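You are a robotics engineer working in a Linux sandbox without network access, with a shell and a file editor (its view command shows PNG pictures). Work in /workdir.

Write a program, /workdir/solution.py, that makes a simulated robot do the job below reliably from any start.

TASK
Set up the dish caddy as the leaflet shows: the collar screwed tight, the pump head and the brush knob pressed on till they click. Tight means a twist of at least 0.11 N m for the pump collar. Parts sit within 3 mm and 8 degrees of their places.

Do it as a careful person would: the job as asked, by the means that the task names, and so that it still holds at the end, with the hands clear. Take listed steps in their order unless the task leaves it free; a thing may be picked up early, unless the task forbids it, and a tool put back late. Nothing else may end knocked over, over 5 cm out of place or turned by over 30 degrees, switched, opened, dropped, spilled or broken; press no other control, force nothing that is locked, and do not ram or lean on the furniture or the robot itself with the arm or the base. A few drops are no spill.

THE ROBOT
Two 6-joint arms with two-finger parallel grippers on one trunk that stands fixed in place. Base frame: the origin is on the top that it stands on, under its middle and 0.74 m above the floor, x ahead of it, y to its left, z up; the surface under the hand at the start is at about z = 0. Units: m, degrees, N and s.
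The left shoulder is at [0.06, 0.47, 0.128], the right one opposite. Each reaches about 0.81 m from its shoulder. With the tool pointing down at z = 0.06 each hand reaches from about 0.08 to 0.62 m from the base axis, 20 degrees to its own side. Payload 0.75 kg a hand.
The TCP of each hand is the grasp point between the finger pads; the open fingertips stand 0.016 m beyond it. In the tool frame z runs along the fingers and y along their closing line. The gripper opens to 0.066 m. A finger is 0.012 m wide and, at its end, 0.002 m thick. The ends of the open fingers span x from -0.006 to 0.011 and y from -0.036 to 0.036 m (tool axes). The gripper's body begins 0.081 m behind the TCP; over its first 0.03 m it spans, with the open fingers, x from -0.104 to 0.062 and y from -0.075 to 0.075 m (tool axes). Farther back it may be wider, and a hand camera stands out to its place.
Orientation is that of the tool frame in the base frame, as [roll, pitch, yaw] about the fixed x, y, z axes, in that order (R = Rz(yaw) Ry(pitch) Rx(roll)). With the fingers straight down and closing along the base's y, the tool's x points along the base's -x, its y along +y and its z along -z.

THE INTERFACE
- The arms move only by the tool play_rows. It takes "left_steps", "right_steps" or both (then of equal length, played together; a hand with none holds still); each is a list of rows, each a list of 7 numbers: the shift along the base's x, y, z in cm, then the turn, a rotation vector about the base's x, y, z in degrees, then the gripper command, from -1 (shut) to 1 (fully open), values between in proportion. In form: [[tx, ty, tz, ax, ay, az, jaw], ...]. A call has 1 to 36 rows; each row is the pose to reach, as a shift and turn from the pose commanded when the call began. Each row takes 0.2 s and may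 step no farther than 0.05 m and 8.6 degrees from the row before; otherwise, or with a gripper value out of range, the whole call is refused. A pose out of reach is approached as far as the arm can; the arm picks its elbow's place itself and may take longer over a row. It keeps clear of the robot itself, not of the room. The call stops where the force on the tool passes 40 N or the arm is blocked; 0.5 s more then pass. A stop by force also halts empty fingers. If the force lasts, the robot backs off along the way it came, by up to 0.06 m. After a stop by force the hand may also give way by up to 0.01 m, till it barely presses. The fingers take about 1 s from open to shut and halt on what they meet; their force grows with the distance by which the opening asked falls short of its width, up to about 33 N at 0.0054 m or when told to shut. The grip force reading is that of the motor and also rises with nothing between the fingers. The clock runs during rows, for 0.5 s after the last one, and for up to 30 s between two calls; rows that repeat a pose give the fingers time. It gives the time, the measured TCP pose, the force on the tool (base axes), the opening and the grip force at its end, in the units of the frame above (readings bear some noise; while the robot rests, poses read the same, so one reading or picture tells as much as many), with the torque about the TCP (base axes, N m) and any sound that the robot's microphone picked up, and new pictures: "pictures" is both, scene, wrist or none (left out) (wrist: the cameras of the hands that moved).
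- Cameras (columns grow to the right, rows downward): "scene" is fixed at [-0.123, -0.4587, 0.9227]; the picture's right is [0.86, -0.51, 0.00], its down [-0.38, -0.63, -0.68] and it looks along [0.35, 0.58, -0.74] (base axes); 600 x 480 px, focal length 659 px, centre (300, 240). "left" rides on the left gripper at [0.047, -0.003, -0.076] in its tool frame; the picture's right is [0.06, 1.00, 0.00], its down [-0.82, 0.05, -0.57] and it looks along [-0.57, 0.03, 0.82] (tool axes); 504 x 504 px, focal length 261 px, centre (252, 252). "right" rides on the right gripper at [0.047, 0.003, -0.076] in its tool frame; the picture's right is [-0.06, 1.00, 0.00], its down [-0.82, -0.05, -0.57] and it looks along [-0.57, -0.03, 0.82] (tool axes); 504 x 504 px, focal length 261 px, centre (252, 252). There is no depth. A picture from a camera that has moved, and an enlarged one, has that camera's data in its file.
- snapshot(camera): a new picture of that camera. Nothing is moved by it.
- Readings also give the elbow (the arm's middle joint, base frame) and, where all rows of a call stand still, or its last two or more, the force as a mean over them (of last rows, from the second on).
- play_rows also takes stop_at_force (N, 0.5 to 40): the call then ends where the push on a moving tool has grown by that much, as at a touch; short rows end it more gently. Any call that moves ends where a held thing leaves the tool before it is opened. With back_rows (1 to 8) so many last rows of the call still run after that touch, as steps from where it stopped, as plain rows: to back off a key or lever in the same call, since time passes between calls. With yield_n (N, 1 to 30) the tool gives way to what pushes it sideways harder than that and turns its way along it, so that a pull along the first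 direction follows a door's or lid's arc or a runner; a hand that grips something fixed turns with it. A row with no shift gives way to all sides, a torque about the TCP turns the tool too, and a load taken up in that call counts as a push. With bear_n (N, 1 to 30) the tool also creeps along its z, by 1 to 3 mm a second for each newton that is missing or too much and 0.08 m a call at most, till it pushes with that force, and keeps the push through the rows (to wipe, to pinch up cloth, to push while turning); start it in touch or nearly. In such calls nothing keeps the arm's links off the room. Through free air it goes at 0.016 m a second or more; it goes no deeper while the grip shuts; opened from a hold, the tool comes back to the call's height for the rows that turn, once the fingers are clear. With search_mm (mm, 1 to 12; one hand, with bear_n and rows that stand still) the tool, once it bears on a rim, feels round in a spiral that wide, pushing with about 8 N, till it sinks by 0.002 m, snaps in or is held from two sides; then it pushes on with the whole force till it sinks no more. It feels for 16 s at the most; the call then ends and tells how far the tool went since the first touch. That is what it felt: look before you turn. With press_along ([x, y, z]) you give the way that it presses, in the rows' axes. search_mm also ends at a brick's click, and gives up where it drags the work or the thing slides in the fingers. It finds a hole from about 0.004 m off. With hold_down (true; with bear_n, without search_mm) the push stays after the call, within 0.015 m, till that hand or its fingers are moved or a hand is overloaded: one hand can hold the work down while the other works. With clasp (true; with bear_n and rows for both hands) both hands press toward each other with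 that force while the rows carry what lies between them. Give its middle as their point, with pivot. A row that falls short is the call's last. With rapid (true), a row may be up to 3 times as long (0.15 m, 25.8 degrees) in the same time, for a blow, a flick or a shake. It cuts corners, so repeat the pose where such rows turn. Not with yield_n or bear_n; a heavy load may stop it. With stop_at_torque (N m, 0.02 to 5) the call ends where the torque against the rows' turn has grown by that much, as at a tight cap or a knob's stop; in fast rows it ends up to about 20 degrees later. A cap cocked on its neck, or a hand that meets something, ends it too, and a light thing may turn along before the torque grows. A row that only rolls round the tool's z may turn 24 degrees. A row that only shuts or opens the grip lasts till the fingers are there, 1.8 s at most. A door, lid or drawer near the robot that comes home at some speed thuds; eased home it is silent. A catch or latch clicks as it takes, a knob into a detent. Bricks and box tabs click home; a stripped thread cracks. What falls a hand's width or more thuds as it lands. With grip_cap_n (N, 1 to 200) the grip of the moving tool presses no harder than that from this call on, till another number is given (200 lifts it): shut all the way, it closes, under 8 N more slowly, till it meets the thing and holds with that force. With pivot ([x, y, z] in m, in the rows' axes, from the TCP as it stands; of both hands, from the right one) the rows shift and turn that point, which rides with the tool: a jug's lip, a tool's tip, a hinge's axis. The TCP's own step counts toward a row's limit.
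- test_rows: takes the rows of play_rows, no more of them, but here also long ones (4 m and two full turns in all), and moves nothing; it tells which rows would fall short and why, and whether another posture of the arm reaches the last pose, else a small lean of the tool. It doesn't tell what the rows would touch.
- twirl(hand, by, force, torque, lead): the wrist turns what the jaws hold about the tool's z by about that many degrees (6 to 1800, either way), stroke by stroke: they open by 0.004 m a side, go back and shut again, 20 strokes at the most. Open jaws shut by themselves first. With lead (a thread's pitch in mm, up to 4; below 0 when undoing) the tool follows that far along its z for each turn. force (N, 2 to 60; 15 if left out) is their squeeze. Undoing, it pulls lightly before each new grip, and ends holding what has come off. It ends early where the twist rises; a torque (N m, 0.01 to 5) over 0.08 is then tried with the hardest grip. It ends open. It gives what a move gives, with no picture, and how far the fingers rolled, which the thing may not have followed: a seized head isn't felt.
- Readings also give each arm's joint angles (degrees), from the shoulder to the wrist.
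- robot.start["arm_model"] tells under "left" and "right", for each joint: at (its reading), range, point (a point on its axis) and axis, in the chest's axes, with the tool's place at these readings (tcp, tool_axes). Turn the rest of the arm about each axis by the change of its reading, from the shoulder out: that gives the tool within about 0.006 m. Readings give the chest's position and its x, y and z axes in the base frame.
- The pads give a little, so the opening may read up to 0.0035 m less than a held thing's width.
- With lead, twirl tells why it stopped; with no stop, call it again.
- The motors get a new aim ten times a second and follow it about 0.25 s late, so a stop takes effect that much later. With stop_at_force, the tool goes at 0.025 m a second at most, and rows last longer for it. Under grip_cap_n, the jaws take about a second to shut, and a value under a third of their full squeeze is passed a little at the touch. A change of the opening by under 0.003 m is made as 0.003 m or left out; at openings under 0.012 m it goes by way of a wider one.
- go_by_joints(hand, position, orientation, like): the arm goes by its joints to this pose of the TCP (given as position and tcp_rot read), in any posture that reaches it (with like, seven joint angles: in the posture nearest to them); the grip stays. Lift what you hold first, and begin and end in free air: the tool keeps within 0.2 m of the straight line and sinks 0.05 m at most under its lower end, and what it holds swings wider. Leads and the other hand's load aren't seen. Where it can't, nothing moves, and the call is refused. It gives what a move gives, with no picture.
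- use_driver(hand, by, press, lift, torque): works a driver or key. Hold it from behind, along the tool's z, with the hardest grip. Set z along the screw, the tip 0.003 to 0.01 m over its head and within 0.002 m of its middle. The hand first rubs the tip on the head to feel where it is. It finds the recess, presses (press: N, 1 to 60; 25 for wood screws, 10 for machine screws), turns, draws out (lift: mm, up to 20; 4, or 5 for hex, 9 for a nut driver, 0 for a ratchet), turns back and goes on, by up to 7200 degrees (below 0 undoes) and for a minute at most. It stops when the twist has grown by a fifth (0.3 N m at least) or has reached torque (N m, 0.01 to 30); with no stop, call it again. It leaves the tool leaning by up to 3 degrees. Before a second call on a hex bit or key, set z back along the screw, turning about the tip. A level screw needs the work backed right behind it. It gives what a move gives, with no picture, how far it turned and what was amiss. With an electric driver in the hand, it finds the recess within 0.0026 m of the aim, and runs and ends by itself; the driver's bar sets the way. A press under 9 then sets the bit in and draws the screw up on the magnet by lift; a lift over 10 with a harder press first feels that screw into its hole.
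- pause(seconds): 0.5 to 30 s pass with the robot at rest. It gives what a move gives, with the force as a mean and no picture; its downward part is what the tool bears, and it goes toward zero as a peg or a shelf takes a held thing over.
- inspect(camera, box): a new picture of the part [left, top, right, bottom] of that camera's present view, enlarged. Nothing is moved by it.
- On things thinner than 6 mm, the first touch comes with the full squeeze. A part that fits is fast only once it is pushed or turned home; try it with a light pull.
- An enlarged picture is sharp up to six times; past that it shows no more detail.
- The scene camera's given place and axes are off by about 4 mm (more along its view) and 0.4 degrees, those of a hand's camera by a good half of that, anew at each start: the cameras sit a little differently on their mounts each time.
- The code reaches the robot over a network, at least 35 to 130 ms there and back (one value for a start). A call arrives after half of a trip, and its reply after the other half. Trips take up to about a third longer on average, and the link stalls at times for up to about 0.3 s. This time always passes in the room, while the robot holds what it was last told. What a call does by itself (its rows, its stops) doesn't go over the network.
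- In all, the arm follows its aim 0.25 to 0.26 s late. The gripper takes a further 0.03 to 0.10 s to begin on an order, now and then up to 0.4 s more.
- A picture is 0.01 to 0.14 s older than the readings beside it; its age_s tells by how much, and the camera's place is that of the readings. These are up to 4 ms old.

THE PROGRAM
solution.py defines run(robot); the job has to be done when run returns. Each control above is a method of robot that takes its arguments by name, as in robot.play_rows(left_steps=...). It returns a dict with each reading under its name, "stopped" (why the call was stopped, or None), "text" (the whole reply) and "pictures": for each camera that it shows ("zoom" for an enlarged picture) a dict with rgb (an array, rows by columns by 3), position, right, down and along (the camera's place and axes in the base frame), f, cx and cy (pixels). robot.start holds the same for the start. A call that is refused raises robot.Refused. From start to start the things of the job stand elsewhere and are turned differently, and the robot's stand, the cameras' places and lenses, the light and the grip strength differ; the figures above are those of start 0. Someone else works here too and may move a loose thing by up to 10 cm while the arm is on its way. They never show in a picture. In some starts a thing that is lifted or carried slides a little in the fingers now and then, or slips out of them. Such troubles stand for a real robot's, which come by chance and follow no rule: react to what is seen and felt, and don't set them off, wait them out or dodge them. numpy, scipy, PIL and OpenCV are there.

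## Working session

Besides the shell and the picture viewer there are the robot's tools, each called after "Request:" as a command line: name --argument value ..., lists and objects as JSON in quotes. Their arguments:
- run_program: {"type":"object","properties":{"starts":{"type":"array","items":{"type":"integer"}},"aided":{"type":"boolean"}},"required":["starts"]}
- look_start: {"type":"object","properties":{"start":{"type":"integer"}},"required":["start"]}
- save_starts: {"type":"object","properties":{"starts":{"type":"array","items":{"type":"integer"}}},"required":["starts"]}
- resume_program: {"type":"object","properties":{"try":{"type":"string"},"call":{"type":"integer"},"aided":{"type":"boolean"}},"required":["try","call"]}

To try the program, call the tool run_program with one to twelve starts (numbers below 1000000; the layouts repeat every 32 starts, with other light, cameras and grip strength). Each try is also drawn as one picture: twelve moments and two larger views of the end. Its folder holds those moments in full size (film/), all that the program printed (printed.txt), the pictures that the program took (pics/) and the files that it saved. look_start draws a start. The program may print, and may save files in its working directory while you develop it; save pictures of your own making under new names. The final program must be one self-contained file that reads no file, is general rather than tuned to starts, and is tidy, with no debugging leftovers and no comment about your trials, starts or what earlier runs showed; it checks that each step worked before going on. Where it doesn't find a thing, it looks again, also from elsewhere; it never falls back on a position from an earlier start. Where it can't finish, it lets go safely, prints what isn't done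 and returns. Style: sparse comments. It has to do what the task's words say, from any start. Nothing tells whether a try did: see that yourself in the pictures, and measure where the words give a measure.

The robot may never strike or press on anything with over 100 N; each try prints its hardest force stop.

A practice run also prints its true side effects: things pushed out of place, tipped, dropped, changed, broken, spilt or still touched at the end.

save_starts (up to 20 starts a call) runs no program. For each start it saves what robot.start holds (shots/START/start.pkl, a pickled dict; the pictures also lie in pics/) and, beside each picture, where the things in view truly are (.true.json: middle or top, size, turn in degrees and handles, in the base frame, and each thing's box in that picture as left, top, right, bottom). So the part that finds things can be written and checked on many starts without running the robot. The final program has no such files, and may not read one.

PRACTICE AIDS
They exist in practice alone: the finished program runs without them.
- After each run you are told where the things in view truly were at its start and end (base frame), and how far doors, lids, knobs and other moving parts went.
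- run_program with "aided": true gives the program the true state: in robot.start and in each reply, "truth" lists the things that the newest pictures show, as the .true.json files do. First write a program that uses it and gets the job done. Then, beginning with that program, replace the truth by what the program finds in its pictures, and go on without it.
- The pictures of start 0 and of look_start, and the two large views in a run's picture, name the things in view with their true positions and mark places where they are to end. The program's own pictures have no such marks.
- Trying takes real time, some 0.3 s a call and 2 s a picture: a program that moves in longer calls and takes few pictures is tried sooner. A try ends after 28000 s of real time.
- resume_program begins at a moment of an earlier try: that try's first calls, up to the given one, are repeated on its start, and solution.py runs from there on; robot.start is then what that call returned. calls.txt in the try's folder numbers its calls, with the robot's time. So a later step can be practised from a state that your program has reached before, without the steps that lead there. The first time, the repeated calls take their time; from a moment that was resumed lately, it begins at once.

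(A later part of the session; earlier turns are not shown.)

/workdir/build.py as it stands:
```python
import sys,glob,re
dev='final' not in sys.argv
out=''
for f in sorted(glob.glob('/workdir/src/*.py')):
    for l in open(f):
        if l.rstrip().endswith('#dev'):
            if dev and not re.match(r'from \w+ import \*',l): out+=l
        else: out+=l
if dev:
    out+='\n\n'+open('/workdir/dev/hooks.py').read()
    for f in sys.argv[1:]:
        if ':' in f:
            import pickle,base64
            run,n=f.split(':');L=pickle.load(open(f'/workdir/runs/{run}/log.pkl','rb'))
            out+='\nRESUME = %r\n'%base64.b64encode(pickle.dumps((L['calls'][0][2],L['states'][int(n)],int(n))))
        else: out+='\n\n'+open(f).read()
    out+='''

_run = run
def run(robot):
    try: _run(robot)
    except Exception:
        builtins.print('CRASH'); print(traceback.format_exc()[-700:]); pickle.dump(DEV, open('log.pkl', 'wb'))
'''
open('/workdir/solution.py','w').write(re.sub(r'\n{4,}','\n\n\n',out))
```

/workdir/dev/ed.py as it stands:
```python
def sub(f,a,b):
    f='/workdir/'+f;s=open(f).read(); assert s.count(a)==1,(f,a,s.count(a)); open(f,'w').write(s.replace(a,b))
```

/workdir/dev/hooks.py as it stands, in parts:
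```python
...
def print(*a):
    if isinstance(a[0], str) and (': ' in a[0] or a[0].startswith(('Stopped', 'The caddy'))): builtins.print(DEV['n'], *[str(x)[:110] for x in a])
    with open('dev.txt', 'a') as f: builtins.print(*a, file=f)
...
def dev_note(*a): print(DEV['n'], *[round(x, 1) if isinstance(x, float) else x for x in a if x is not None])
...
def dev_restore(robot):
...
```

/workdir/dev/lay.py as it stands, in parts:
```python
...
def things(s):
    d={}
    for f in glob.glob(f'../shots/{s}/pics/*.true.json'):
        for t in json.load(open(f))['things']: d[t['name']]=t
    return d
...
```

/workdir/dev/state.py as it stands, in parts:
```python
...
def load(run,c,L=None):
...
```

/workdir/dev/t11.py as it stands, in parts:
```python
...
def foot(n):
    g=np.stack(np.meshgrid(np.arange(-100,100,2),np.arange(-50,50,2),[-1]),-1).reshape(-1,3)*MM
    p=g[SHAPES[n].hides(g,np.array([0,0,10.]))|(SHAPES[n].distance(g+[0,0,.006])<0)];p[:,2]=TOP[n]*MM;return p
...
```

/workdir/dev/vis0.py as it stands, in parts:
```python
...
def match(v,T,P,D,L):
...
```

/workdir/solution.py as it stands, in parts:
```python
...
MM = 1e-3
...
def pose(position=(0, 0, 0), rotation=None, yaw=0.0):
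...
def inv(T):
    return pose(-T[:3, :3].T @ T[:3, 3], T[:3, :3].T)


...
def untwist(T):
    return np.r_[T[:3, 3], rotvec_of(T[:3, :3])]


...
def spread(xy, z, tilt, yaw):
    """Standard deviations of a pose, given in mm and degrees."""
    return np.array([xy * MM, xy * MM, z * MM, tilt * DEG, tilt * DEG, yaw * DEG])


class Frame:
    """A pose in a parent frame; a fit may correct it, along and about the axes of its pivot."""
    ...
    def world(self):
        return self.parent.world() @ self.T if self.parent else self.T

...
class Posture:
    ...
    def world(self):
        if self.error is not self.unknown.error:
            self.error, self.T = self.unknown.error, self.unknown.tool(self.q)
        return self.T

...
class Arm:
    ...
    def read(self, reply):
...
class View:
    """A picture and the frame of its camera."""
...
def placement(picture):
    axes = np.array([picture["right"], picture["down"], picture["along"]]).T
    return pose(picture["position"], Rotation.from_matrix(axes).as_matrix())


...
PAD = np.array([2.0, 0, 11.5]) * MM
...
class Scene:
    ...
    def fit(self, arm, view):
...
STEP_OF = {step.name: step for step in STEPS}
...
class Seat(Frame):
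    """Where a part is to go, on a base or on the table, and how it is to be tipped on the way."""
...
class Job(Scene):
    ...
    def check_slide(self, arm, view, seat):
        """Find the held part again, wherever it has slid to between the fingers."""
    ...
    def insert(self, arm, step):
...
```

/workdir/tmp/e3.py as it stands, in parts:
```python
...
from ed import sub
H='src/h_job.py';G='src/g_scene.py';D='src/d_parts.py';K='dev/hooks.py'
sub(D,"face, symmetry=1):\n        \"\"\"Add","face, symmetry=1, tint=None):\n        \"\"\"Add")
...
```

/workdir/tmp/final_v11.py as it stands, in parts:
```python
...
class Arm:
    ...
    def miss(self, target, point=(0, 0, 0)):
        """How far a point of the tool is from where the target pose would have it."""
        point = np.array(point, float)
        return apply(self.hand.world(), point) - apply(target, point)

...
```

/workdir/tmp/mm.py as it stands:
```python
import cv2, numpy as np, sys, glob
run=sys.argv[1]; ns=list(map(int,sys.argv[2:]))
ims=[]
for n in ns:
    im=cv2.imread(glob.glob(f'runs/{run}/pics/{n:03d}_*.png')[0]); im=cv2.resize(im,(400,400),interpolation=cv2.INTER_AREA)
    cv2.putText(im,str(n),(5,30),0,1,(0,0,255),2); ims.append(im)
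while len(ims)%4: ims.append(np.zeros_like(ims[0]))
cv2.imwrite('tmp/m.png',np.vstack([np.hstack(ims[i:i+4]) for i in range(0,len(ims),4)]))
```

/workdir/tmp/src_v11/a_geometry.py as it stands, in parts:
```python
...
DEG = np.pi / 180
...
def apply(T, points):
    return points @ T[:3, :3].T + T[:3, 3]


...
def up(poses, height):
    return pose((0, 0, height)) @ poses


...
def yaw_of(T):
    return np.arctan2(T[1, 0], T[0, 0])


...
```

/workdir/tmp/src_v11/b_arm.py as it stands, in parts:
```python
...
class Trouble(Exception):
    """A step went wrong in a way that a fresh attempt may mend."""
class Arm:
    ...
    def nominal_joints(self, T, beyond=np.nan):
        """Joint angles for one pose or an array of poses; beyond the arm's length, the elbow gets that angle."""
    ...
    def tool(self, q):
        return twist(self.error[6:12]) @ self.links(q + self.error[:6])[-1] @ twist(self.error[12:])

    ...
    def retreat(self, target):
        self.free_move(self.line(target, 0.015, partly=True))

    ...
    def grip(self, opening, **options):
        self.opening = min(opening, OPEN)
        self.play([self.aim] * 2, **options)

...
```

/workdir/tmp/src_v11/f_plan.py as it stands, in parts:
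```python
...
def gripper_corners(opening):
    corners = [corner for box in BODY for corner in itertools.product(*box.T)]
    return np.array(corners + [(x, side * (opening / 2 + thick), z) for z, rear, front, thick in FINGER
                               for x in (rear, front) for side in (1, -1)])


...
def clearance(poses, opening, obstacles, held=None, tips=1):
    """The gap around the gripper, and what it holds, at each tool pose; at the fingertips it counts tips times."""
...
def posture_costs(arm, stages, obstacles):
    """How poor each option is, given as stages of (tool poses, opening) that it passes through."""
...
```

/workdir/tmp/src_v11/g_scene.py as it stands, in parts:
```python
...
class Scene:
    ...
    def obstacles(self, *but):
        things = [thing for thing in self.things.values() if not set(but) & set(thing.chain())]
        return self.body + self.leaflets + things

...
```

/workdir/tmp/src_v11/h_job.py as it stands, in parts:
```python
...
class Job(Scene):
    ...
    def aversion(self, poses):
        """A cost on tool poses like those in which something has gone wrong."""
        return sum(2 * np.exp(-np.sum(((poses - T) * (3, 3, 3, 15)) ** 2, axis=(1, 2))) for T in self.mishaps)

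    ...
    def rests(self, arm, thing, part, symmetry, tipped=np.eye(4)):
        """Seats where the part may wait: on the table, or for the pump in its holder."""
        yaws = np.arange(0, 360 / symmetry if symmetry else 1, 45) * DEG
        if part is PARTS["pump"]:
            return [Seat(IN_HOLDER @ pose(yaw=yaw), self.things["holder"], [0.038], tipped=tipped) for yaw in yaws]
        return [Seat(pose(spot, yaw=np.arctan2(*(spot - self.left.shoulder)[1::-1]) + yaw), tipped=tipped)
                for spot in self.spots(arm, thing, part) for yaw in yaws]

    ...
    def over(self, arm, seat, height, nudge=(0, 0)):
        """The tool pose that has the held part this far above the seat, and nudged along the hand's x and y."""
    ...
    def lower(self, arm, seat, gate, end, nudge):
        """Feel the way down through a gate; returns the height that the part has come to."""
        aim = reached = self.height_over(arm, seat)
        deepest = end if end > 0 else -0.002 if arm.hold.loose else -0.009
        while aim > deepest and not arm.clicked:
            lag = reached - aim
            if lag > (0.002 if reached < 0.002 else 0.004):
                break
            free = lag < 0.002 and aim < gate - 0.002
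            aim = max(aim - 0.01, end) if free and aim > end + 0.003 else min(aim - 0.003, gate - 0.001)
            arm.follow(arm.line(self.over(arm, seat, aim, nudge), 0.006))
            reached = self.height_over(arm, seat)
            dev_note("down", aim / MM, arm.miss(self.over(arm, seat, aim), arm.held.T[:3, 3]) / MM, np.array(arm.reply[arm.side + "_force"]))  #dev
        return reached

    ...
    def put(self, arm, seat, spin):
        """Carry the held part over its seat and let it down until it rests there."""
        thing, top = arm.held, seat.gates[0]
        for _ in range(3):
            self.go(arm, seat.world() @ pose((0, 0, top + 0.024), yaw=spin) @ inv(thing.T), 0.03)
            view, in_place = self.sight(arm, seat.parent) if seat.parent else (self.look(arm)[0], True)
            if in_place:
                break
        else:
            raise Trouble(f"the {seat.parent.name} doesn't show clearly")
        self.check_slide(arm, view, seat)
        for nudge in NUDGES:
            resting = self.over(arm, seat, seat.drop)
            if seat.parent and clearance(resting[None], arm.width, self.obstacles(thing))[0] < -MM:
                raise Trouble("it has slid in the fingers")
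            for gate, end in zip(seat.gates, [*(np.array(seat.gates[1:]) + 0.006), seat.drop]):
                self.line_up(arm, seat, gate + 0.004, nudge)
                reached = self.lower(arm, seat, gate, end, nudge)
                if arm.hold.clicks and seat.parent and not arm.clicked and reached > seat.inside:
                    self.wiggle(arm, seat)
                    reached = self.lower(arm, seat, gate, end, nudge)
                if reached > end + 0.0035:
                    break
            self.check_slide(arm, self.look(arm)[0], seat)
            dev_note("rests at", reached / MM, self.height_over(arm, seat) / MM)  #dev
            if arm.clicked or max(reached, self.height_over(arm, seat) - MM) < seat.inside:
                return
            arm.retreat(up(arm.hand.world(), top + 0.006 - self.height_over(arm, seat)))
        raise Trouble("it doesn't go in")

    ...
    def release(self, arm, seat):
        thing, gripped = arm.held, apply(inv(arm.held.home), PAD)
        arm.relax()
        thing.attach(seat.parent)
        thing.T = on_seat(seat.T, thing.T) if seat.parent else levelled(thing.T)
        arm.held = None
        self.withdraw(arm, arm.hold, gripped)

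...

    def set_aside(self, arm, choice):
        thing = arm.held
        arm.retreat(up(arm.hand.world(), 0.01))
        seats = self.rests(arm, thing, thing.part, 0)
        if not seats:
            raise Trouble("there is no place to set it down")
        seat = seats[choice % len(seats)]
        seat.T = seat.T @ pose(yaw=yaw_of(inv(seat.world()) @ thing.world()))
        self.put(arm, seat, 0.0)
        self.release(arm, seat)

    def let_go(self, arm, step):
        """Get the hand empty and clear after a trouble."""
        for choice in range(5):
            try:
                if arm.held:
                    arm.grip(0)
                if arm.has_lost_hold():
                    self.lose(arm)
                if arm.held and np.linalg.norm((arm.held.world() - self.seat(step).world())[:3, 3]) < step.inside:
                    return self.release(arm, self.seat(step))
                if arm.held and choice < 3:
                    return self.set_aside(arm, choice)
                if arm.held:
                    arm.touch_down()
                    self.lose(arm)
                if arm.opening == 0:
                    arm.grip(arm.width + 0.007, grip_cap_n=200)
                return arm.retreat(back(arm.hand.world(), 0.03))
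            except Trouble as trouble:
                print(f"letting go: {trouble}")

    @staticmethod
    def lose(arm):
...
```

```bash
cd /workdir && cat > dev/t46.py <<'E'
# replay check_slide on the pictures of 050_start372, with the state of 051_start372
import sys,builtins,pickle,json,glob,base64,os;sys.path.insert(0,'/workdir/tmp')
import devsol as s
from devsol import *
os.chdir('/workdir/tmp')
L=pickle.load(open('/workdir/runs/051_start372/log.pkl','rb'))
s.RESUME=base64.b64encode(pickle.dumps((L['calls'][0][2],L['states'][296],296)))
class R: start={**L['calls'][0][2],**L['calls'][296][2]}; Refused=Exception
job=s.dev_restore(R);arm=job.left;step=STEP_OF['knob'];t=job.things['knob']
r=L['calls'][297][2];nom=inv(pose(r['left_position'],Rotation.from_euler('xyz',r['left_tcp_rot'],degrees=True).as_matrix()))@placement(r['pictures']['left'])
s.print=lambda *a: builtins.print(*a)
s.dev_note=lambda *a: builtins.print('  ',*a)
def show(n):
    f=glob.glob(f'/workdir/runs/050_start372/pics/{n:03d}_*.json')[0];p=json.load(open(f));p['rgb']=cv2.imread(f[:-4]+'png')[...,::-1].copy()
    T=placement(p)@inv(nom);rr=dict(r);rr['left_position']=T[:3,3];rr['left_tcp_rot']=Rotation.from_matrix(T[:3,:3]).as_euler('xyz',degrees=True)
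    arm.read(rr);v=View(p,Frame(arm.mount,arm.hand),arm.width);builtins.print(n,end=' ');job.fit(arm,v);return v
first=t.T.copy()
for n in (354,359,365,371,377,384,388,394,397,404,409,414,421):
    v=show(n)
    if n in (354,365,377,388,404,409,421):
        seat=job.seat(step) if n<409 else Seat(np.eye(4))
        job.check_slide(arm,v,seat)
    builtins.print('     foot',(inv(job.things['cup'].world())@t.world())[:3,3]/MM,'brush',untwist(job.things['brush'].T)[:5]/spread(1,1,1,1)[:5], 'inhand',untwist(inv(pose(PAD))@t.T@inv(first)@pose(PAD))/spread(1,1,1,1))
E
python3 build.py && mv solution.py tmp/devsol.py && cp tmp/final_v11.py solution.py && time python3 dev/t46.py
```

```text
354 296 look caddy:0.77 head:0.49 cup:0.80 knob:0.73 brush:0.73 collar:0.62 bottle:0.71 [ 0.1 -0.  -0.1  0.1 -0.1  0. ] held err [ 0.7 -0.6 -0. ] tilt 0.2/1
   slide 74 86 [ 0.3  0.  -0.7 -0.2 -0.1 -0.2]
     foot [ 1.2 -1.3 69.7] brush [-0.7 -1.   3.   1.3 -0.2] inhand [ 0.1  0.  -0.8 -0.4  0.2 -0.7]
359 296 look caddy:0.77 cup:0.79 knob:0.82 brush:0.60 collar:0.63 bottle:0.67 [-0.   0.  -0.1  0.  -0.2  0. ] held err [ -0.6   1.8 -16.5] tilt 1.3/1
     foot [-1.2 -1.1 52.5] brush [-0.9 -1.   3.   1.4 -0.5] inhand [ 0.1  0.  -0.8 -0.4  0.2 -0.8]
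365 296 look caddy:0.76 cup:0.78 knob:0.82 brush:0.71 collar:0.62 bottle:0.66 [-0.   0.   0.   0.1 -0.2  0. ] held err [ -1.2   2.4 -17.1] tilt 1.6/1
   slide 82 90 [ 0. -0. -0. -0. -0. -0.]
     foot [-1.9 -1.5 51.9] brush [-1.  -1.   3.   1.5 -0.5] inhand [ 0.1  0.1 -0.8 -0.4  0.2 -0.9]
371 296 look caddy:0.78 cup:0.75 knob:0.80 brush:0.48 collar:0.65 bottle:0.71 [-0.  -0.   0.1  0.1 -0.2  0. ] held err [ -0.2   1.9 -20.1] tilt 2.7/1
     foot [-1.2 -1.1 48.9] brush [-1.1 -0.9  3.   1.4 -0.7] inhand [ 0.2 -0.  -0.8 -0.3  0.1 -0.6]
377 296 look caddy:0.77 cup:0.75 knob:0.84 brush:0.50 collar:0.70 bottle:0.67 [ 0.   0.  -0.   0.1 -0.2  0. ] held err [ -0.5   2.6 -15.8] tilt 1.6/1
   slide 84 92 [ 0. -0. -0.  0. -0. -0.]
     foot [-2.4 -1.  53.2] brush [-0.9 -0.6  3.   1.3 -0.8] inhand [ 0.1  0.  -0.8 -0.3 -0.1 -0.6]
384 296 look caddy:0.77 cup:0.75 knob:0.86 brush:0.47 collar:0.60 bottle:0.69 [ 0.1  0.  -0.2  0.  -0.2  0. ] held err [  0.9   1.4 -20.2] tilt 2.7/1
     foot [-0.6 -0.1 48.8] brush [-0.9 -0.6  3.   1.2 -0.8] inhand [ 0.2  0.  -0.8 -0.4 -0.6 -0.7]
388 296 look caddy:0.79 cup:0.67 knob:0.48 brush:0.35 collar:0.63 bottle:0.71 [-0.   0.  -0.   0.1 -0.2  0. ] held err [ -1.6   3.5 -15. ] tilt 0.5/1
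   slide 55 84 [-0.6  0.1 -0.1 -0.2 -2.4  0.2]
     foot [-3.3 -1.  54. ] brush [-0.7 -0.8  3.   1.2 -0.5] inhand [ 0.1 -0.  -0.8 -0.5 -1.6 -0.3]
394 296 look caddy:0.79 cup:0.72 knob:0.80 brush:0.63 collar:0.61 bottle:0.73 [ 0.  -0.  -0.1  0.  -0.2  0. ] held err [ -0.5   1.9 -20.6] tilt 4.0/1
     foot [-2.  -0.7 48.5] brush [-0.9 -0.5  3.   1.2 -0.8] inhand [ 0.1  0.  -0.8 -0.6 -3.2 -0.7]
397 296 look caddy:0.78 cup:0.71 knob:0.82 brush:0.73 collar:0.59 bottle:0.76 [ 0.   0.  -0.1  0.  -0.2  0. ] held err [  0.5   0.4 -16. ] tilt 1.6/1
     foot [-0.8 -0.8 53. ] brush [-0.7 -0.5  3.   0.9 -0.6] inhand [ 0.2  0.  -0.8 -0.6 -3.2 -0.5]
404 296 look caddy:0.77 cup:0.76 knob:0.45 brush:0.57 collar:0.52 bottle:0.76 [ 0.  -0.  -0.1 -0.  -0.2  0. ] held err [  0.6   0.8 -25. ] tilt 2.3/1
   slide 62 80 [ 0.6 -0.2 -1.  -0.1 -3.3 -0.1]
     foot [-0.6 -0.5 45.1] brush [-0.6 -0.6  3.   0.8 -0.4] inhand [ 1.9  0.1 -1.7 -0.6 -7.6 -0.7]
409 296 look knob:0.79 [-0.  0. -0. -0.  0. -0.] 
   slide 81 89 [ 0. -0. -0.  0.  0. -0.]
     foot [ -73.7 -109.7   -1.5] brush [-0.6 -0.6  3.   0.8 -0.4] inhand [ 1.8  0.  -1.7 -0.6 -7.6 -0.6]
414 296 look knob:0.73 [ 0.  0.  0. -0.  0. -0.] 
     foot [ -70.  -109.4  -15. ] brush [-0.6 -0.6  3.   0.8 -0.4] inhand [ 1.8  0.  -1.7 -0.6 -7.6 -0.6]
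421 296 look knob:0.40 basket:0.94 [-0. -0. -0.  0. -0. -0.] 
   slide 51 82 [ -0.7   0.4  -4.    0.1 -18.7   0.8]
     foot [ -16.5 -133.2  -13.8] brush [-0.6 -0.6  3.   0.8 -0.4] inhand [  1.2  -0.1  -5.2  -0.4 -25.   -1.2]
real	0m3.665s
user	0m3.711s
sys	0m0.104s
```

```bash
cd /workdir && cat >> dev/t46.py <<'E'
builtins.print('----')
s.dev_look=lambda *a:None
for n in (351,354,359,365,371,377,384,388,394,397,404,409,414,421,426,428,435,443):
    t.grip(first,PAD);f=glob.glob(f'/workdir/runs/050_start372/pics/{n:03d}_*.json')[0];p=json.load(open(f))
    T=placement(p)@inv(nom);H=arm.tool(arm.nominal_joints(T));K=H@first
    builtins.print(n,'tool z in x,y of tool',(np.arcsin(H[2,:2])/DEG).round(1),'foot(first)',(K[:3,3]/MM).round(1),'tips',round(apply(H,gripper_corners(.033))[:,2].min()/MM,1))
E
python3 dev/t46.py | sed -n '/----/,$p'; python3 tmp/mm.py 050_start372 404 409 414 421 426 428 435 443
```

```text
----
351 tool z in x,y of tool [11.7 -0.3] foot(first) [164.2 189.9   1. ] tips 7.0
354 tool z in x,y of tool [11.5 -0.4] foot(first) [304.2 155.2  88.8] tips 94.9
359 tool z in x,y of tool [10.6 -0.3] foot(first) [302.9 157.2  71.7] tips 77.8
365 tool z in x,y of tool [10.2 -0.7] foot(first) [302.2 157.7  71.2] tips 77.2
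371 tool z in x,y of tool [ 9.2 -0.9] foot(first) [303.6 156.9  68.3] tips 74.3
377 tool z in x,y of tool [10.6 -0.9] foot(first) [303.  157.7  72.4] tips 78.3
384 tool z in x,y of tool [10.  -1.2] foot(first) [304.6 156.1  67.8] tips 73.6
388 tool z in x,y of tool [11.2 -1.1] foot(first) [302.  158.2  73.1] tips 78.9
394 tool z in x,y of tool [11.2 -0.8] foot(first) [303.1 157.1  67.5] tips 73.4
397 tool z in x,y of tool [13.7 -1. ] foot(first) [303.6 155.9  72.1] tips 77.7
404 tool z in x,y of tool [14.2 -0.9] foot(first) [304.4 155.4  62.9] tips 68.6
409 tool z in x,y of tool [38.4 -0.7] foot(first) [172.5 166.5  17.5] tips 20.8
414 tool z in x,y of tool [37.4 -0.8] foot(first) [174.6 163.3   4. ] tips 7.4
421 tool z in x,y of tool [40.2 -0.5] foot(first) [175.3 109.4   3.7] tips 6.9
426 tool z in x,y of tool [29.4 -1. ] foot(first) [177.9 102.   -1.7] tips 2.5
428 tool z in x,y of tool [29.2 -1. ] foot(first) [177.9 101.8  -3.5] tips 0.7
435 tool z in x,y of tool [34.  -1.2] foot(first) [177.5 102.2  -3. ] tips 0.6
443 tool z in x,y of tool [37.3  0.4] foot(first) [111.8 151.2   1.8] tips 5.3
```

```bash
cd /workdir && python3 - <<'E'
import pickle,glob,os
L=pickle.load(open('runs/051_start372/log.pkl','rb'))
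c=[i for i,(n,kw,r) in enumerate(L['calls']) if r.get('pictures') and i]
p=sorted({int(os.path.basename(f)[:3]) for f in glob.glob('runs/051_start372/pics/*.png')})[1:]
print(len(c),len(p));print([(a,b-a) for a,b in zip(c,p)])
E
grep -v play_rows runs/050_start372/calls.txt | head; sed -n '300,400p' runs/050_start372/calls.txt | awk 'NR>1{printf "%s:%.1f ", $1, $2-t} {t=$2}'
```

```text
97 97
[(3, 1), (4, 1), (5, 1), (7, 2), (9, 2), (11, 3), (13, 3), (15, 4), (17, 5), (20, 6), (23, 8), (25, 9), (32, 10), (35, 11), (38, 12), (41, 12), (48, 14), (52, 15), (54, 16), (60, 17), (63, 17), (65, 18), (78, 20), (82, 20), (84, 21), (91, 21), (94, 22), (99, 23), (101, 23), (107, 23), (113, 24), (117, 25), (120, 26), (143, 29), (168, 31), (189, 33), (191, 33), (197, 33), (200, 34), (202, 34), (206, 34), (213, 35), (215, 35), (223, 36), (226, 36), (231, 36), (236, 37), (241, 37), (245, 37), (248, 37), (256, 38), (260, 38), (265, 39), (271, 39), (273, 39), (278, 39), (281, 39), (285, 40), (287, 40), (294, 40), (297, 40), (302, 41), (307, 41), (313, 41), (317, 41), (319, 42), (321, 42), (323, 42), (326, 43), (333, 43), (336, 43), (339, 43), (342, 43), (347, 43), (353, 44), (356, 44), (361, 44), (364, 44), (369, 44), (373, 45), (375, 45), (382, 45), (386, 45), (391, 46), (399, 46), (401, 46), (405, 46), (407, 46), (409, 46), (416, 47), (421, 47), (426, 47), (428, 47), (432, 47), (434, 47), (436, 47), (438, 47)]
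301:0.8 302:6.7 303:0.8 304:8.8 305:0.7 306:1.7 307:1.8 308:1.0 309:1.4 310:1.0 311:0.7 312:1.5 313:3.6 314:0.8 315:1.8 316:1.1 317:1.2 318:1.2 319:0.8 320:1.3 321:1.1 322:1.2 323:1.4 324:0.8 325:1.4 326:1.4 327:4.8 328:1.2 329:1.3 330:0.8 331:1.5 332:1.2 333:1.2 334:1.1 335:1.2 336:0.8 337:1.5 338:1.4 339:4.8 340:1.1 341:1.4 342:0.8 343:1.4 344:1.2 345:1.2 346:0.8 347:1.5 348:1.3 349:4.8 350:1.2 351:1.4 352:0.7 353:1.5 354:1.4 355:0.8 356:1.4 357:1.4 358:1.4 359:4.8 360:1.3 361:0.8 362:1.5 363:1.0 364:1.2 365:3.8 366:0.8 367:1.8 368:1.2 369:1.1 370:1.2 371:0.8 372:1.2 373:1.2 374:1.2 375:1.0 376:1.4 377:3.6 378:0.7 379:2.4 380:1.2 381:1.2 382:1.2 383:0.7 384:1.5 385:0.7 386:1.4 387:1.8 388:1.2 389:1.1 390:1.2 391:0.8 392:1.2 393:1.2 394:1.2 395:1.4 396:0.9 397:1.4 398:3.8 399:0.8 400:1.5 
```

```bash
cd /workdir && cat > solution.py <<'E'
def run(robot):
    r = robot.start
    print(r['left_position'], r['left_tcp_rot'], r['left_force'], r.get('stopped'))
    r = robot.snapshot(camera='left')
    for t in r['truth']:
        if t['name'] in ('brush knob', 'pot brush', 'drip cup'):
            print({k: v for k, v in t.items() if k not in ('box', 'size', 'handles')})
E
```

```text
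(no output)
```

Request:
resume_program --try "050_start372" --call 330 --aided true

```text
start 372: the program ran to its end; ended at 609 s after 1 calls; force stops 0; side effects: caddy knob is still touched; picture: runs/052_start372/film.png
truly, at the start (base frame, m): stoneware caddy middle [0.305, 0.16, 0.017], turned -90.0 degrees; amber soap bottle middle [0.206, 0.277, 0.052], turned -92.0 degrees; soap pump middle [0.354, 0.378, 0.068], turned -79.0 degrees; drip cup middle [0.324, 0.471, 0.013], turned 88.0 degrees; pot brush middle [0.353, -0.012, 0.023], turned 23.0 degrees; sponge basket middle [0.097, 0.021, 0.023], turned 10.0 degrees; dry orange sponge middle [0.229, -0.015, 0.036], turned -19.0 degrees; pump collar middle [0.172, 0.377, 0.008], turned -96.0 degrees; pump head middle [0.416, 0.13, 0.009], turned -137.0 degrees; brush knob middle [0.166, 0.189, 0.014], turned 42.0 degrees; burr ring middle [0.355, -0.415, 0.012], turned -90.0 degrees; wooden pump holder middle [0.354, 0.378, 0.023], turned -79.0 degrees; mill case middle [0.315, -0.29, 0.037], turned -90.0 degrees; coffee mill leaflet middle [0.564, -0.29, 0.133], turned -90.0 degrees; dish caddy leaflet middle [0.564, 0.16, 0.133], turned -90.0 degrees; grounds drawer middle [0.195, -0.292, 0.018], turned 0.0 degrees
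truly, at the end (base frame, m): stoneware caddy middle [0.306, 0.159, 0.017], turned -90.0 degrees; amber soap bottle middle [0.306, 0.223, 0.058], turned -90.0 degrees; soap pump middle [0.307, 0.223, 0.079], turned -100.0 degrees; drip cup middle [0.307, 0.156, 0.033], turned 23.0 degrees; pot brush middle [0.308, 0.154, 0.046], turned -90.0 degrees; sponge basket middle [0.097, 0.021, 0.023], turned 10.0 degrees; dry orange sponge middle [0.229, -0.015, 0.036], turned -19.0 degrees; pump collar middle [0.306, 0.223, 0.106], turned -168.0 degrees; pump head middle [0.294, 0.223, 0.138], turned -90.0 degrees; brush knob middle [0.304, 0.157, 0.082], turned 67.0 degrees; wooden pump holder middle [0.354, 0.378, 0.023], turned -79.0 degrees; dish caddy leaflet middle [0.564, 0.16, 0.133], turned -90.0 degrees; burr ring middle [0.355, -0.415, 0.012], turned -90.0 degrees; shaft bridge middle [0.275, -0.42, 0.008], turned -90.0 degrees; mill case middle [0.315, -0.29, 0.037], turned -90.0 degrees; knurled grind nut middle [0.3, -0.17, 0.005], turned -90.0 degrees
[0.3069, 0.1538, 0.0905] [-179.0, -8.8, 135.4] [1.1, -1.2, 13.7] None
{'name': 'drip cup', 'centre': [0.307, 0.156, 0.033], 'yaw': 23.0, 'tilt': 0, 'foot_top_z': [0.02, 0.046]}
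{'name': 'pot brush', 'centre': [0.308, 0.154, 0.046], 'yaw': -90.0, 'tilt': 0, 'foot_top_z': [0.022, 0.069]}
{'name': 'brush knob', 'centre': [0.304, 0.157, 0.082], 'yaw': 67.0, 'tilt': 3, 'foot_top_z': [0.067, 0.098]}
```

Request:
resume_program --try "050_start372" --call 371 --aided true

```text
start 372: the program ran to its end; ended at 672 s after 1 calls; force stops 0; side effects: caddy knob is still touched; caddy base is still touched; picture: runs/053_start372/film.png
truly, at the start (base frame, m): stoneware caddy middle [0.305, 0.16, 0.017], turned -90.0 degrees; amber soap bottle middle [0.206, 0.277, 0.052], turned -92.0 degrees; soap pump middle [0.354, 0.378, 0.068], turned -79.0 degrees; drip cup middle [0.324, 0.471, 0.013], turned 88.0 degrees; pot brush middle [0.353, -0.012, 0.023], turned 23.0 degrees; sponge basket middle [0.097, 0.021, 0.023], turned 10.0 degrees; dry orange sponge middle [0.229, -0.015, 0.036], turned -19.0 degrees; pump collar middle [0.172, 0.377, 0.008], turned -96.0 degrees; pump head middle [0.416, 0.13, 0.009], turned -137.0 degrees; brush knob middle [0.166, 0.189, 0.014], turned 42.0 degrees; burr ring middle [0.355, -0.415, 0.012], turned -90.0 degrees; wooden pump holder middle [0.354, 0.378, 0.023], turned -79.0 degrees; mill case middle [0.315, -0.29, 0.037], turned -90.0 degrees; coffee mill leaflet middle [0.564, -0.29, 0.133], turned -90.0 degrees; dish caddy leaflet middle [0.564, 0.16, 0.133], turned -90.0 degrees; grounds drawer middle [0.195, -0.292, 0.018], turned 0.0 degrees
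truly, at the end (base frame, m): stoneware caddy middle [0.306, 0.159, 0.017], turned -90.0 degrees; amber soap bottle middle [0.306, 0.222, 0.058], turned -90.0 degrees; sponge basket middle [0.097, 0.021, 0.023], turned 10.0 degrees; dry orange sponge middle [0.229, -0.015, 0.036], turned -19.0 degrees; pump collar middle [0.306, 0.222, 0.106], turned -168.0 degrees; brush knob middle [0.181, 0.159, 0.017], turned 64.0 degrees; wooden pump holder middle [0.354, 0.378, 0.023], turned -79.0 degrees; burr ring middle [0.355, -0.415, 0.012], turned -90.0 degrees; shaft bridge middle [0.275, -0.42, 0.008], turned -90.0 degrees; bean hopper middle [0.215, -0.165, 0.017], turned -90.0 degrees; mill case middle [0.315, -0.29, 0.037], turned -90.0 degrees; knurled grind nut middle [0.3, -0.17, 0.005], turned -90.0 degrees; coffee mill leaflet middle [0.564, -0.29, 0.133], turned -90.0 degrees; grounds drawer middle [0.195, -0.292, 0.018], turned 0.0 degrees; dish caddy leaflet middle [0.564, 0.16, 0.133], turned -90.0 degrees; burr shaft middle [0.365, -0.18, 0.052], turned -90.0 degrees
[0.1851, 0.1537, 0.0212] [-179.0, -37.1, 137.7] [-8.9, 10.3, 29.2] None
{'name': 'drip cup', 'centre': [0.307, 0.155, 0.033], 'yaw': 22.0, 'tilt': 0, 'foot_top_z': [0.02, 0.046]}
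{'name': 'pot brush', 'centre': [0.306, 0.157, 0.046], 'yaw': -91.0, 'tilt': 0, 'foot_top_z': [0.023, 0.069]}
{'name': 'brush knob', 'centre': [0.181, 0.159, 0.017], 'yaw': 64.0, 'tilt': 11, 'foot_top_z': [-0.001, 0.035]}
```

```bash
cd /workdir && cp tmp/final_v11.py solution.py && python3 - <<'E'
import glob,re,numpy as np
rows=[]
for f in glob.glob('runs/0[3-5]*/dev.txt'):
    for l in open(f):
        m=re.match(r'\d+ down (\S+) \[(.*?)\] \[(.*?)\]',l)
        if m:
            a=float(m[1]);miss=list(map(float,m[2].split()));F=list(map(float,m[3].split()))
            rows.append((a,miss[2],F[2],np.linalg.norm(F),f))
R=np.array([r[:4] for r in rows]);print(len(R))
for lo,hi in((-9,1),(1,2),(2,4),(4,20)):
    k=(R[:,1]>lo)&(R[:,1]<=hi);print(lo,hi,k.sum(),np.percentile(R[k,2],[50,90,99,100]).round(),np.percentile(R[k,3],[50,90,99,100]).round())
print([r for r in rows if r[1]<2 and r[2]>19][:12])
E
grep -h "slide " runs/0[3-5]*/dev.txt | wc -l; grep -n "ON_SEAT =" src/*.py
```

```text
2971
-9 1 1947 [ 5.  7. 10. 16.] [ 6. 12. 21. 23.]
1 2 377 [ 6. 11. 18. 20.] [ 7. 14. 19. 22.]
2 4 543 [11. 16. 20. 24.] [12. 17. 21. 24.]
4 20 104 [15. 18. 24. 30.] [16. 20. 25. 30.]
[(-3.0, 1.5, 19.4, np.float64(19.543029447861965), 'runs/035_start196/dev.txt')]
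1152
src/g_scene.py:13:ON_SEAT = spread(0.3, 0.15, 0.4, 0.4)
```

```bash
cd /workdir && cat > tmp/ed12.py <<'E'
import sys;sys.path.insert(0,'dev')
from ed import sub
sub('h_job.py','''        while aim > deepest and not arm.clicked:
''','''        while aim > deepest and not arm.clicked and arm.push < 25:
''')
sub('h_job.py','''            resting = self.over(arm, seat, seat.drop)
            if seat.parent and clearance(resting[None], arm.width, self.obstacles(thing))[0] < -MM:
''','''            resting = self.over(arm, seat, seat.drop if seat.parent else seat.drop + 0.004)
            if clearance(resting[None], arm.width, self.obstacles(thing))[0] < -MM:
''')
sub('h_job.py','''    def set_aside(self, arm, choice):
        thing = arm.held
        arm.retreat(up(arm.hand.world(), 0.01))
        seats = self.rests(arm, thing, thing.part, 0)
        if not seats:
            raise Trouble("there is no place to set it down")
        seat = seats[choice % len(seats)]
        seat.T = seat.T @ pose(yaw=yaw_of(inv(seat.world()) @ thing.world()))
        self.put(arm, seat, 0.0)
        self.release(arm, seat)
''','''    def refuges(self, arm):
        """Places for the held part, however it has slid in the fingers, each as (cost, seat)."""
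        thing, opening = arm.held, arm.hold.ajar
        for seat in self.rests(arm, thing, thing.part, 1):
            T = seat.world() @ inv(thing.T)
            if not seat.parent:
                drop = max(0.002 - apply(T, gripper_corners(opening))[:, 2].min(), 0.0)
                seat, T = Seat(seat.T, None, [drop + 0.008], drop + 0.012, drop), up(T, drop)
            stages = [(up(T, height)[None], opening) for height in (0, seat.gates[0] + 0.024)]
            cost = posture_costs(arm, stages, self.obstacles(thing)) + self.aversion(T[None])
            yield cost[0] + 3 * np.linalg.norm((T - arm.hand.world())[:2, 3]), seat

    def set_aside(self, arm):
        arm.retreat(up(arm.hand.world(), 0.01))
        cost, seat = min(self.refuges(arm), key=lambda refuge: refuge[0], default=(np.inf, None))
        dev_note("refuge", cost, seat and seat.T[:2, 3] / MM, seat and seat.drop / MM)  #dev
        if not np.isfinite(cost):
            raise Trouble("there is no place to set it down")
        self.put(arm, seat, 0.0)
        self.release(arm, seat)
''')
sub('h_job.py','''        for choice in range(5):
''','''        for attempt in range(5):
''')
sub('h_job.py','''                if arm.held and choice < 3:
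                    return self.set_aside(arm, choice)
''','''                if arm.held and attempt < 3:
                    return self.set_aside(arm)
''')
sub('h_job.py','''                print(f"letting go: {trouble}")
''','''                print(f"letting go: {trouble}")
                self.mishaps.append(arm.hand.world())
''')
E
cat dev/ed.py; python3 tmp/ed12.py && grep -n "def up\|def back\|def shifted" -A4 src/a_geometry.py; ls runs/050_start365/pics | sed 's/_.*//' | uniq | tail -8 | tr '\n' ' '; ls runs/051_start365/pics | sed 's/_.*//' | uniq | tail -8 | tr '\n' ' '
```

```text
def sub(f,a,b):
    f='/workdir/'+f;s=open(f).read(); assert s.count(a)==1,(f,a,s.count(a)); open(f,'w').write(s.replace(a,b))
431 439 444 447 451 453 455 458 420 428 434 436 440 442 444 446 Traceback (most recent call last):
  File "/workdir/tmp/ed12.py", line 3, in <module>
    sub('h_job.py','''        while aim > deepest and not arm.clicked:
    ~~~^^^^^^^^^^^^^^^^^^^^^^^^^^^^^^^^^^^^^^^^^^^^^^^^^^^^^^^^^^^^^^^
    ''','''        while aim > deepest and not arm.clicked and arm.push < 25:
    ^^^^^^^^^^^^^^^^^^^^^^^^^^^^^^^^^^^^^^^^^^^^^^^^^^^^^^^^^^^^^^^^^^^^^^^^^
    ''')
    ^^^^
  File "/workdir/dev/ed.py", line 2, in sub
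    f='/workdir/'+f;s=open(f).read(); assert s.count(a)==1,(f,a,s.count(a)); open(f,'w').write(s.replace(a,b))
                      ~~~~^^^
FileNotFoundError: [Errno 2] No such file or directory: '/workdir/h_job.py'
```

```bash
cd /workdir && sed -i "s/sub('h_job.py'/sub('src\/h_job.py'/" tmp/ed12.py && python3 tmp/ed12.py && grep -n "def up\|def back\|def shifted" -A4 src/a_geometry.py; python3 - <<'E'
import cv2,numpy as np,glob
ims=[]
for run,ns in(('050_start365',(453,455,458)),('051_start365',(442,444,446))):
    ims.append(np.hstack([cv2.imread(glob.glob(f'runs/{run}/pics/{n:03d}_*.png')[0]) for n in ns]))
cv2.imwrite('tmp/m.png',np.vstack(ims))
E
```

```text
57:def shifted(T, by):
58-    return pose(T[:3, 3] + by, T[:3, :3])
59-
60-
61:def up(poses, height):
62-    return pose((0, 0, height)) @ poses
63-
64-
65:def back(poses, distance):
66-    return poses @ pose((0, 0, -distance))
67-
68-
69-def yaw_of(T):
```

View /workdir/tmp/m.png

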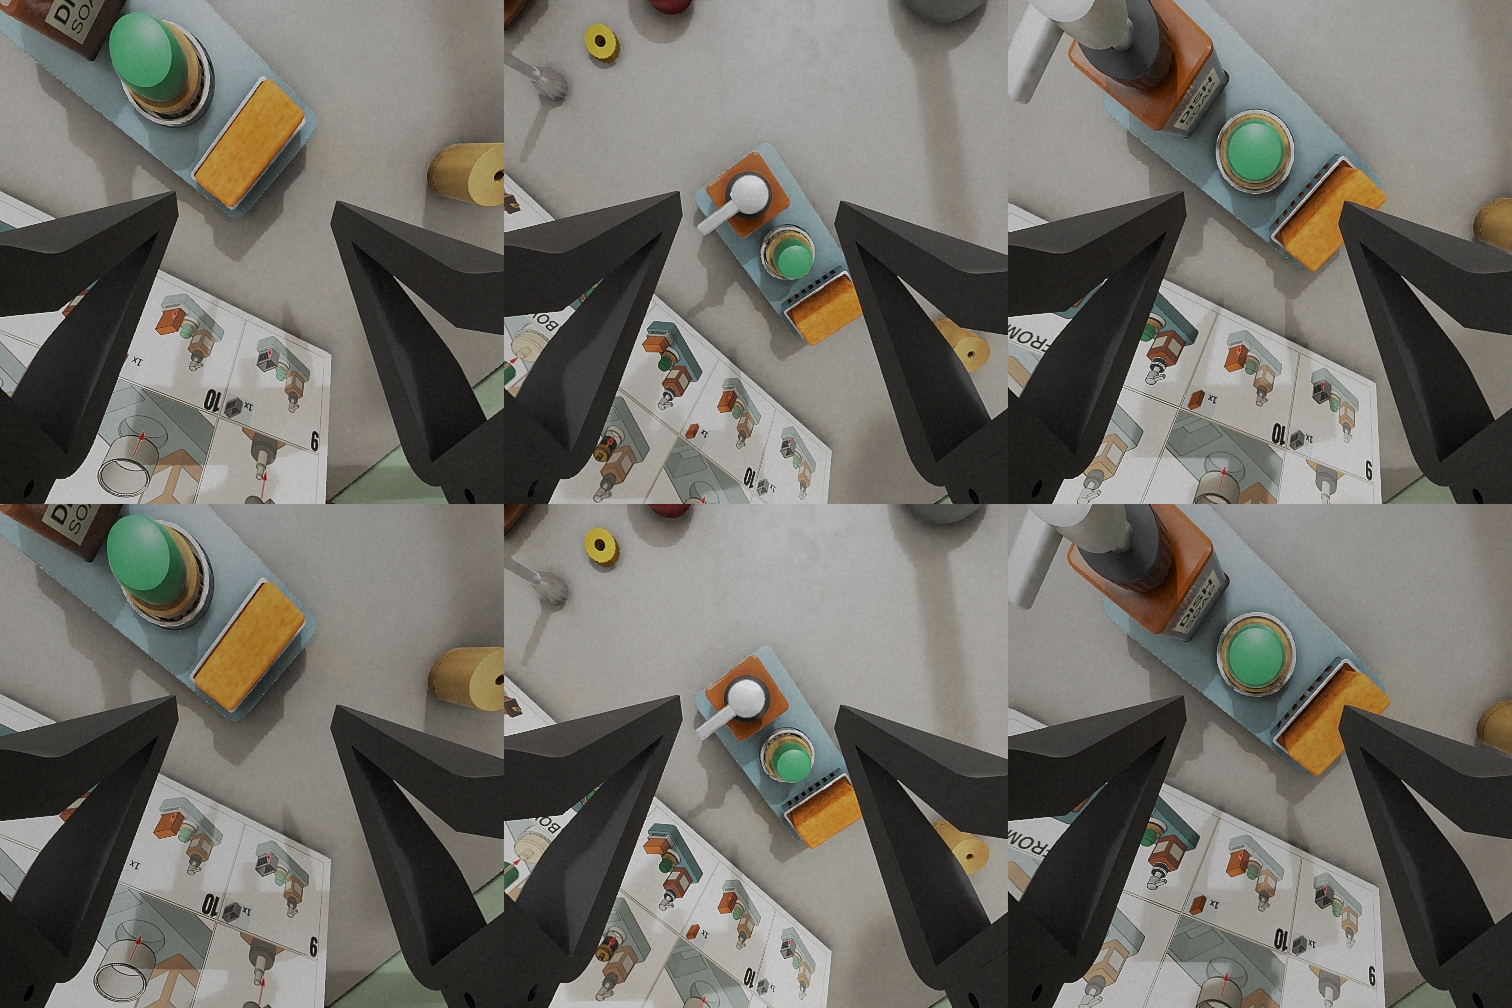

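```bash
cd /workdir && python3 - <<'E'
import pickle,glob,numpy as np,collections
for f in sorted(glob.glob('runs/0[2-5]*/log.pkl'))[::-1]:
    try: L=pickle.load(open(f,'rb'))
    except Exception: continue
    C=L['calls']; snaps=[i for i,c in enumerate(C) if 'snap' in str(c[2].get('heard'))]
    if not snaps: continue
    i=snaps[0]
    seq=[]
    for j in range(i,len(C)):
        for t in C[j][2].get('truth',[]) if C[j][2].get('pictures') else []:
            if t['name']=='pump head':
                v=(round(t['centre'][2]*1e3),tuple(round(x*1e3) for x in t['foot_top_z']),t['tilt'])
                if not seq or seq[-1]!=v: seq.append(v)
    if seq and seq[0][0]>120: print(f[5:17],i,[round(C[k][2]['left_force'][2]) for k in range(i-2,i+2)],[round(C[k][2]['left_position'][2]*1e3-C[i][2]['left_position'][2]*1e3,1) for k in range(i-2,i+2)],seq[:4])
E
```

```text
051_start372 209 [13, 19, 19, 0] [4.1, 3.7, 0.0, 0.1] [(138, (129, 147), 0)]
051_start365 225 [18, -2, 11, -1] [3.3, 3.4, 0.0, -0.2] [(138, (129, 148), 1)]
045_start338 212 [17, 12, 13, -2] [2.8, 0.2, 0.0, -0.1] [(139, (129, 149), 1), (139, (129, 148), 1), (139, (130, 148), 1)]
045_start333 243 [10, 4, 20, 4] [1.7, 1.7, 0.0, 0.2] [(138, (129, 148), 1), (138, (129, 147), 1), (138, (129, 147), 0)]
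042_start310 232 [12, 2, 17, -2] [1.8, 1.7, 0.0, 0.2] [(138, (129, 147), 1), (138, (129, 147), 0)]
042_start303 245 [14, 12, 15, -5] [1.4, 1.2, 0.0, 0.0] [(138, (129, 148), 1), (138, (129, 147), 1)]
042_start299 245 [12, 7, 15, 1] [1.5, 1.4, 0.0, 0.0] [(138, (128, 147), 1), (138, (129, 147), 1)]
042_start297 231 [9, 16, 12, 13] [6.6, 3.3, 0.0, -0.2] [(138, (128, 148), 2), (138, (129, 148), 2)]
042_start293 251 [11, 16, 13, 13] [6.2, 3.5, 0.0, -0.1] [(138, (129, 148), 0), (138, (129, 147), 0)]
042_start290 231 [15, 15, 15, 6] [4.4, 4.3, 0.0, 0.2] [(138, (129, 147), 0)]
036_start244 215 [13, 15, 17, -2] [4.8, 4.0, 0.0, 0.1] [(138, (129, 147), 1), (138, (129, 147), 0)]
036_start238 208 [13, 12, 13, 4] [1.3, 1.1, 0.0, -0.1] [(139, (129, 148), 1)]
036_start237 234 [11, 3, 10, -2] [1.9, 1.8, 0.0, 0.2] [(138, (129, 147), 1), (138, (129, 147), 0)]
036_start236 217 [13, 13, 13, -1] [4.2, 3.3, 0.0, -0.3] [(138, (129, 148), 1)]
036_start234 236 [13, 12, 4, -1] [1.3, 1.1, 0.0, 0.2] [(139, (129, 148), 2)]
036_start231 225 [17, 2, 15, -3] [3.3, 4.1, 0.0, 0.9] [(138, (128, 148), 2), (138, (128, 148), 1)]
036_start227 206 [7, 14, 13, 12] [6.0, 4.0, 0.0, -0.2] [(138, (128, 147), 1), (138, (128, 147), 2), (138, (128, 147), 1)]
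036_start225 217 [8, 15, 12, 13] [7.4, 3.7, 0.0, -0.2] [(139, (129, 148), 1)]
036_start223 217 [11, 10, 11, -5] [0.7, 0.5, 0.0, 0.8] [(138, (129, 148), 1)]
036_start222 202 [15, 16, 15, 0] [3.5, 3.5, 0.0, 0.2] [(138, (128, 147), 1), (138, (129, 147), 1), (138, (129, 147), 0)]
036_start221 209 [8, 17, 13, 13] [6.0, 2.9, 0.0, -0.3] [(138, (129, 148), 0), (138, (129, 147), 0), (138, (129, 148), 0), (138, (129, 147), 0)]
036_start205 231 [14, 10, 13, -5] [4.0, 2.8, 0.0, 1.7] [(138, (129, 147), 1), (138, (129, 147), 0)]
035_start220 218 [16, 14, 8, 2] [3.8, 3.6, 0.0, -0.1] [(138, (129, 148), 1), (138, (129, 148), 0)]
035_start219 220 [3, 16, 15, 15] [8.1, 4.0, 0.0, 0.0] [(138, (129, 148), 1), (138, (129, 147), 1)]
035_start218 228 [8, 3, 7, -3] [2.9, 3.0, 0.0, -0.1] [(139, (129, 148), 1)]
035_start212 209 [12, 11, 7, -1] [1.6, 1.4, 0.0, 0.1] [(139, (129, 148), 0)]
035_start206 198 [8, 14, 17, 18] [6.4, 2.2, 0.0, -0.1] [(138, (129, 147), 1), (138, (129, 147), 0)]
035_start205 201 [2, 16, 15, -6] [3.7, 3.6, 0.0, 2.0] [(138, (129, 148), 1), (138, (129, 147), 1), (138, (129, 147), 0), (142, (129, 154), 13)]
035_start204 204 [15, 17, 12, 0] [4.3, 4.0, 0.0, -0.2] [(138, (128, 147), 1), (138, (129, 147), 1), (138, (129, 147), 0)]
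035_start201 216 [15, 13, 13, -1] [4.6, 1.9, 0.0, 0.0] [(138, (129, 147), 0)]
035_start198 210 [17, 5, 11, 3] [3.5, 3.7, 0.0, 0.0] [(138, (129, 148), 1), (138, (129, 147), 1)]
035_start196 199 [10, 17, 14, 14] [6.6, 3.6, 0.0, -0.2] [(139, (129, 148), 1), (138, (129, 148), 1)]
035_start193 207 [7, 16, 11, 9] [8.0, 4.0, 0.0, -0.1] [(138, (129, 147), 1)]
035_start192 218 [16, 8, 12, 2] [3.7, 1.6, 0.0, 0.2] [(138, (129, 147), 1), (138, (129, 147), 0)]
032_start180 244 [13, 15, 12, -1] [3.1, 2.9, 0.0, 0.0] [(138, (128, 148), 2)]
032_start172 204 [4, 13, 12, 16] [6.9, 3.2, 0.0, -0.2] [(138, (129, 147), 1), (138, (129, 147), 0)]
030_start174 209 [8, 19, 15, 16] [7.2, 3.7, 0.0, -0.1] [(138, (129, 148), 1), (138, (129, 147), 1), (138, (129, 147), 0)]
030_start173 210 [-6, 17, 13, 11] [5.3, 3.1, 0.0, -0.2] [(139, (130, 149), 1), (139, (129, 149), 1), (139, (129, 148), 1), (139, (130, 148), 1)]
030_start171 215 [13, 17, 17, 0] [4.8, 3.6, 0.0, 0.2] [(138, (129, 147), 1), (138, (129, 147), 0)]
030_start170 233 [12, 7, 13, 2] [3.0, 1.8, 0.0, 0.1] [(138, (128, 147), 1), (138, (129, 147), 1)]
030_start169 221 [16, 11, 11, 1] [2.9, 0.4, 0.0, -0.4] [(139, (128, 149), 3), (138, (128, 149), 3), (139, (128, 149), 3), (139, (128, 149), 2)]
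030_start168 202 [10, 13, 12, 13] [5.8, 2.0, 0.0, 0.0] [(138, (128, 147), 2), (138, (128, 147), 1)]
030_start167 212 [15, 1, 8, -6] [3.0, 3.1, 0.0, 0.2] [(138, (129, 148), 2), (139, (129, 148), 2)]
030_start166 212 [10, 15, 14, -3] [5.3, 3.8, 0.0, -0.5] [(139, (129, 149), 2), (139, (129, 148), 2)]
030_start165 216 [14, 13, 11, -3] [1.3, 1.1, 0.0, 0.1] [(138, (129, 147), 0)]
030_start163 214 [10, 17, 10, 10] [7.3, 3.8, 0.0, -0.2] [(138, (129, 147), 1)]
030_start162 210 [17, 16, 13, 3] [3.8, 3.7, 0.0, 0.2] [(138, (128, 147), 1), (138, (129, 147), 1)]
030_start160 214 [15, 12, 11, -1] [3.2, 0.1, 0.0, 0.0] [(139, (129, 148), 1)]
025_start159 213 [12, 6, 11, -3] [2.6, 1.6, 0.0, 0.1] [(138, (129, 147), 1), (138, (129, 147), 0)]
025_start158 197 [8, 16, 12, 12] [6.9, 3.5, 0.0, -0.2] [(138, (129, 148), 1)]
025_start157 207 [6, 17, 13, 12] [7.4, 3.7, 0.0, -0.2] [(138, (128, 147), 1)]
025_start156 201 [8, 18, 12, 13] [7.0, 3.4, 0.0, -0.2] [(138, (129, 147), 0)]
025_start155 214 [10, 16, 13, 12] [6.3, 3.2, 0.0, -0.2] [(139, (130, 148), 1), (139, (129, 148), 1)]
025_start151 215 [6, 15, 9, 10] [7.6, 3.6, 0.0, -0.2] [(139, (129, 148), 1), (138, (129, 148), 1)]
025_start149 224 [10, 13, 17, -7] [3.9, 1.7, 0.0, 0.4] [(138, (129, 147), 1), (138, (129, 147), 0)]
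025_start148 213 [15, 13, 13, 4] [3.2, 3.0, 0.0, -0.4] [(138, (128, 148), 2), (138, (129, 148), 2)]
025_start147 213 [10, 12, 4, 6] [0.2, 0.1, 0.0, 0.0] [(139, (130, 148), 1)]
025_start132 211 [10, 20, 14, 14] [7.1, 2.6, 0.0, -0.2] [(139, (129, 149), 1), (139, (129, 149), 2), (139, (129, 148), 2), (139, (129, 148), 1)]
025_start129 202 [16, 17, 19, -1] [3.9, 3.8, 0.0, 0.1] [(138, (128, 148), 2), (138, (128, 147), 2)]
023_start130 206 [0, 17, 12, 12] [7.3, 3.9, 0.0, -0.2] [(138, (129, 147), 1)]
023_start126 203 [10, 12, 13, 13] [5.6, 2.3, 0.0, -0.2] [(138, (128, 147), 1), (138, (129, 147), 1)]
023_start125 208 [8, 16, 13, 12] [7.0, 3.2, 0.0, -0.2] [(138, (129, 148), 1)]
023_start124 223 [14, 14, 12, 0] [3.6, 3.4, 0.0, -0.8] [(138, (128, 147), 1), (138, (129, 147), 1)]
023_start123 215 [8, 18, 15, 15] [6.6, 3.6, 0.0, 0.0] [(138, (129, 147), 1), (138, (129, 147), 0)]
023_start122 209 [12, 11, 14, 3] [1.7, 1.5, 0.0, 0.0] [(138, (129, 147), 1), (138, (129, 147), 0)]
023_start121 214 [13, 12, 6, -5] [1.5, 1.3, 0.0, 0.1] [(138, (129, 147), 1)]
023_start120 215 [9, 15, 12, 12] [5.9, 3.0, 0.0, -0.2] [(139, (130, 148), 0)]
023_start119 211 [17, 12, 13, -2] [3.6, 2.5, 0.0, 0.3] [(138, (128, 147), 2), (138, (128, 147), 1)]
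023_start118 215 [12, 12, 11, -3] [5.0, 2.0, 0.0, 0.1] [(138, (129, 148), 2), (138, (129, 148), 1), (138, (129, 147), 1)]
023_start117 214 [12, 9, 15, 4] [1.7, 1.6, 0.0, 0.2] [(138, (129, 147), 1), (138, (129, 147), 0)]
023_start103 235 [17, 9, 12, -1] [3.2, 2.9, 0.0, 0.2] [(138, (128, 148), 3), (138, (128, 148), 2)]
```

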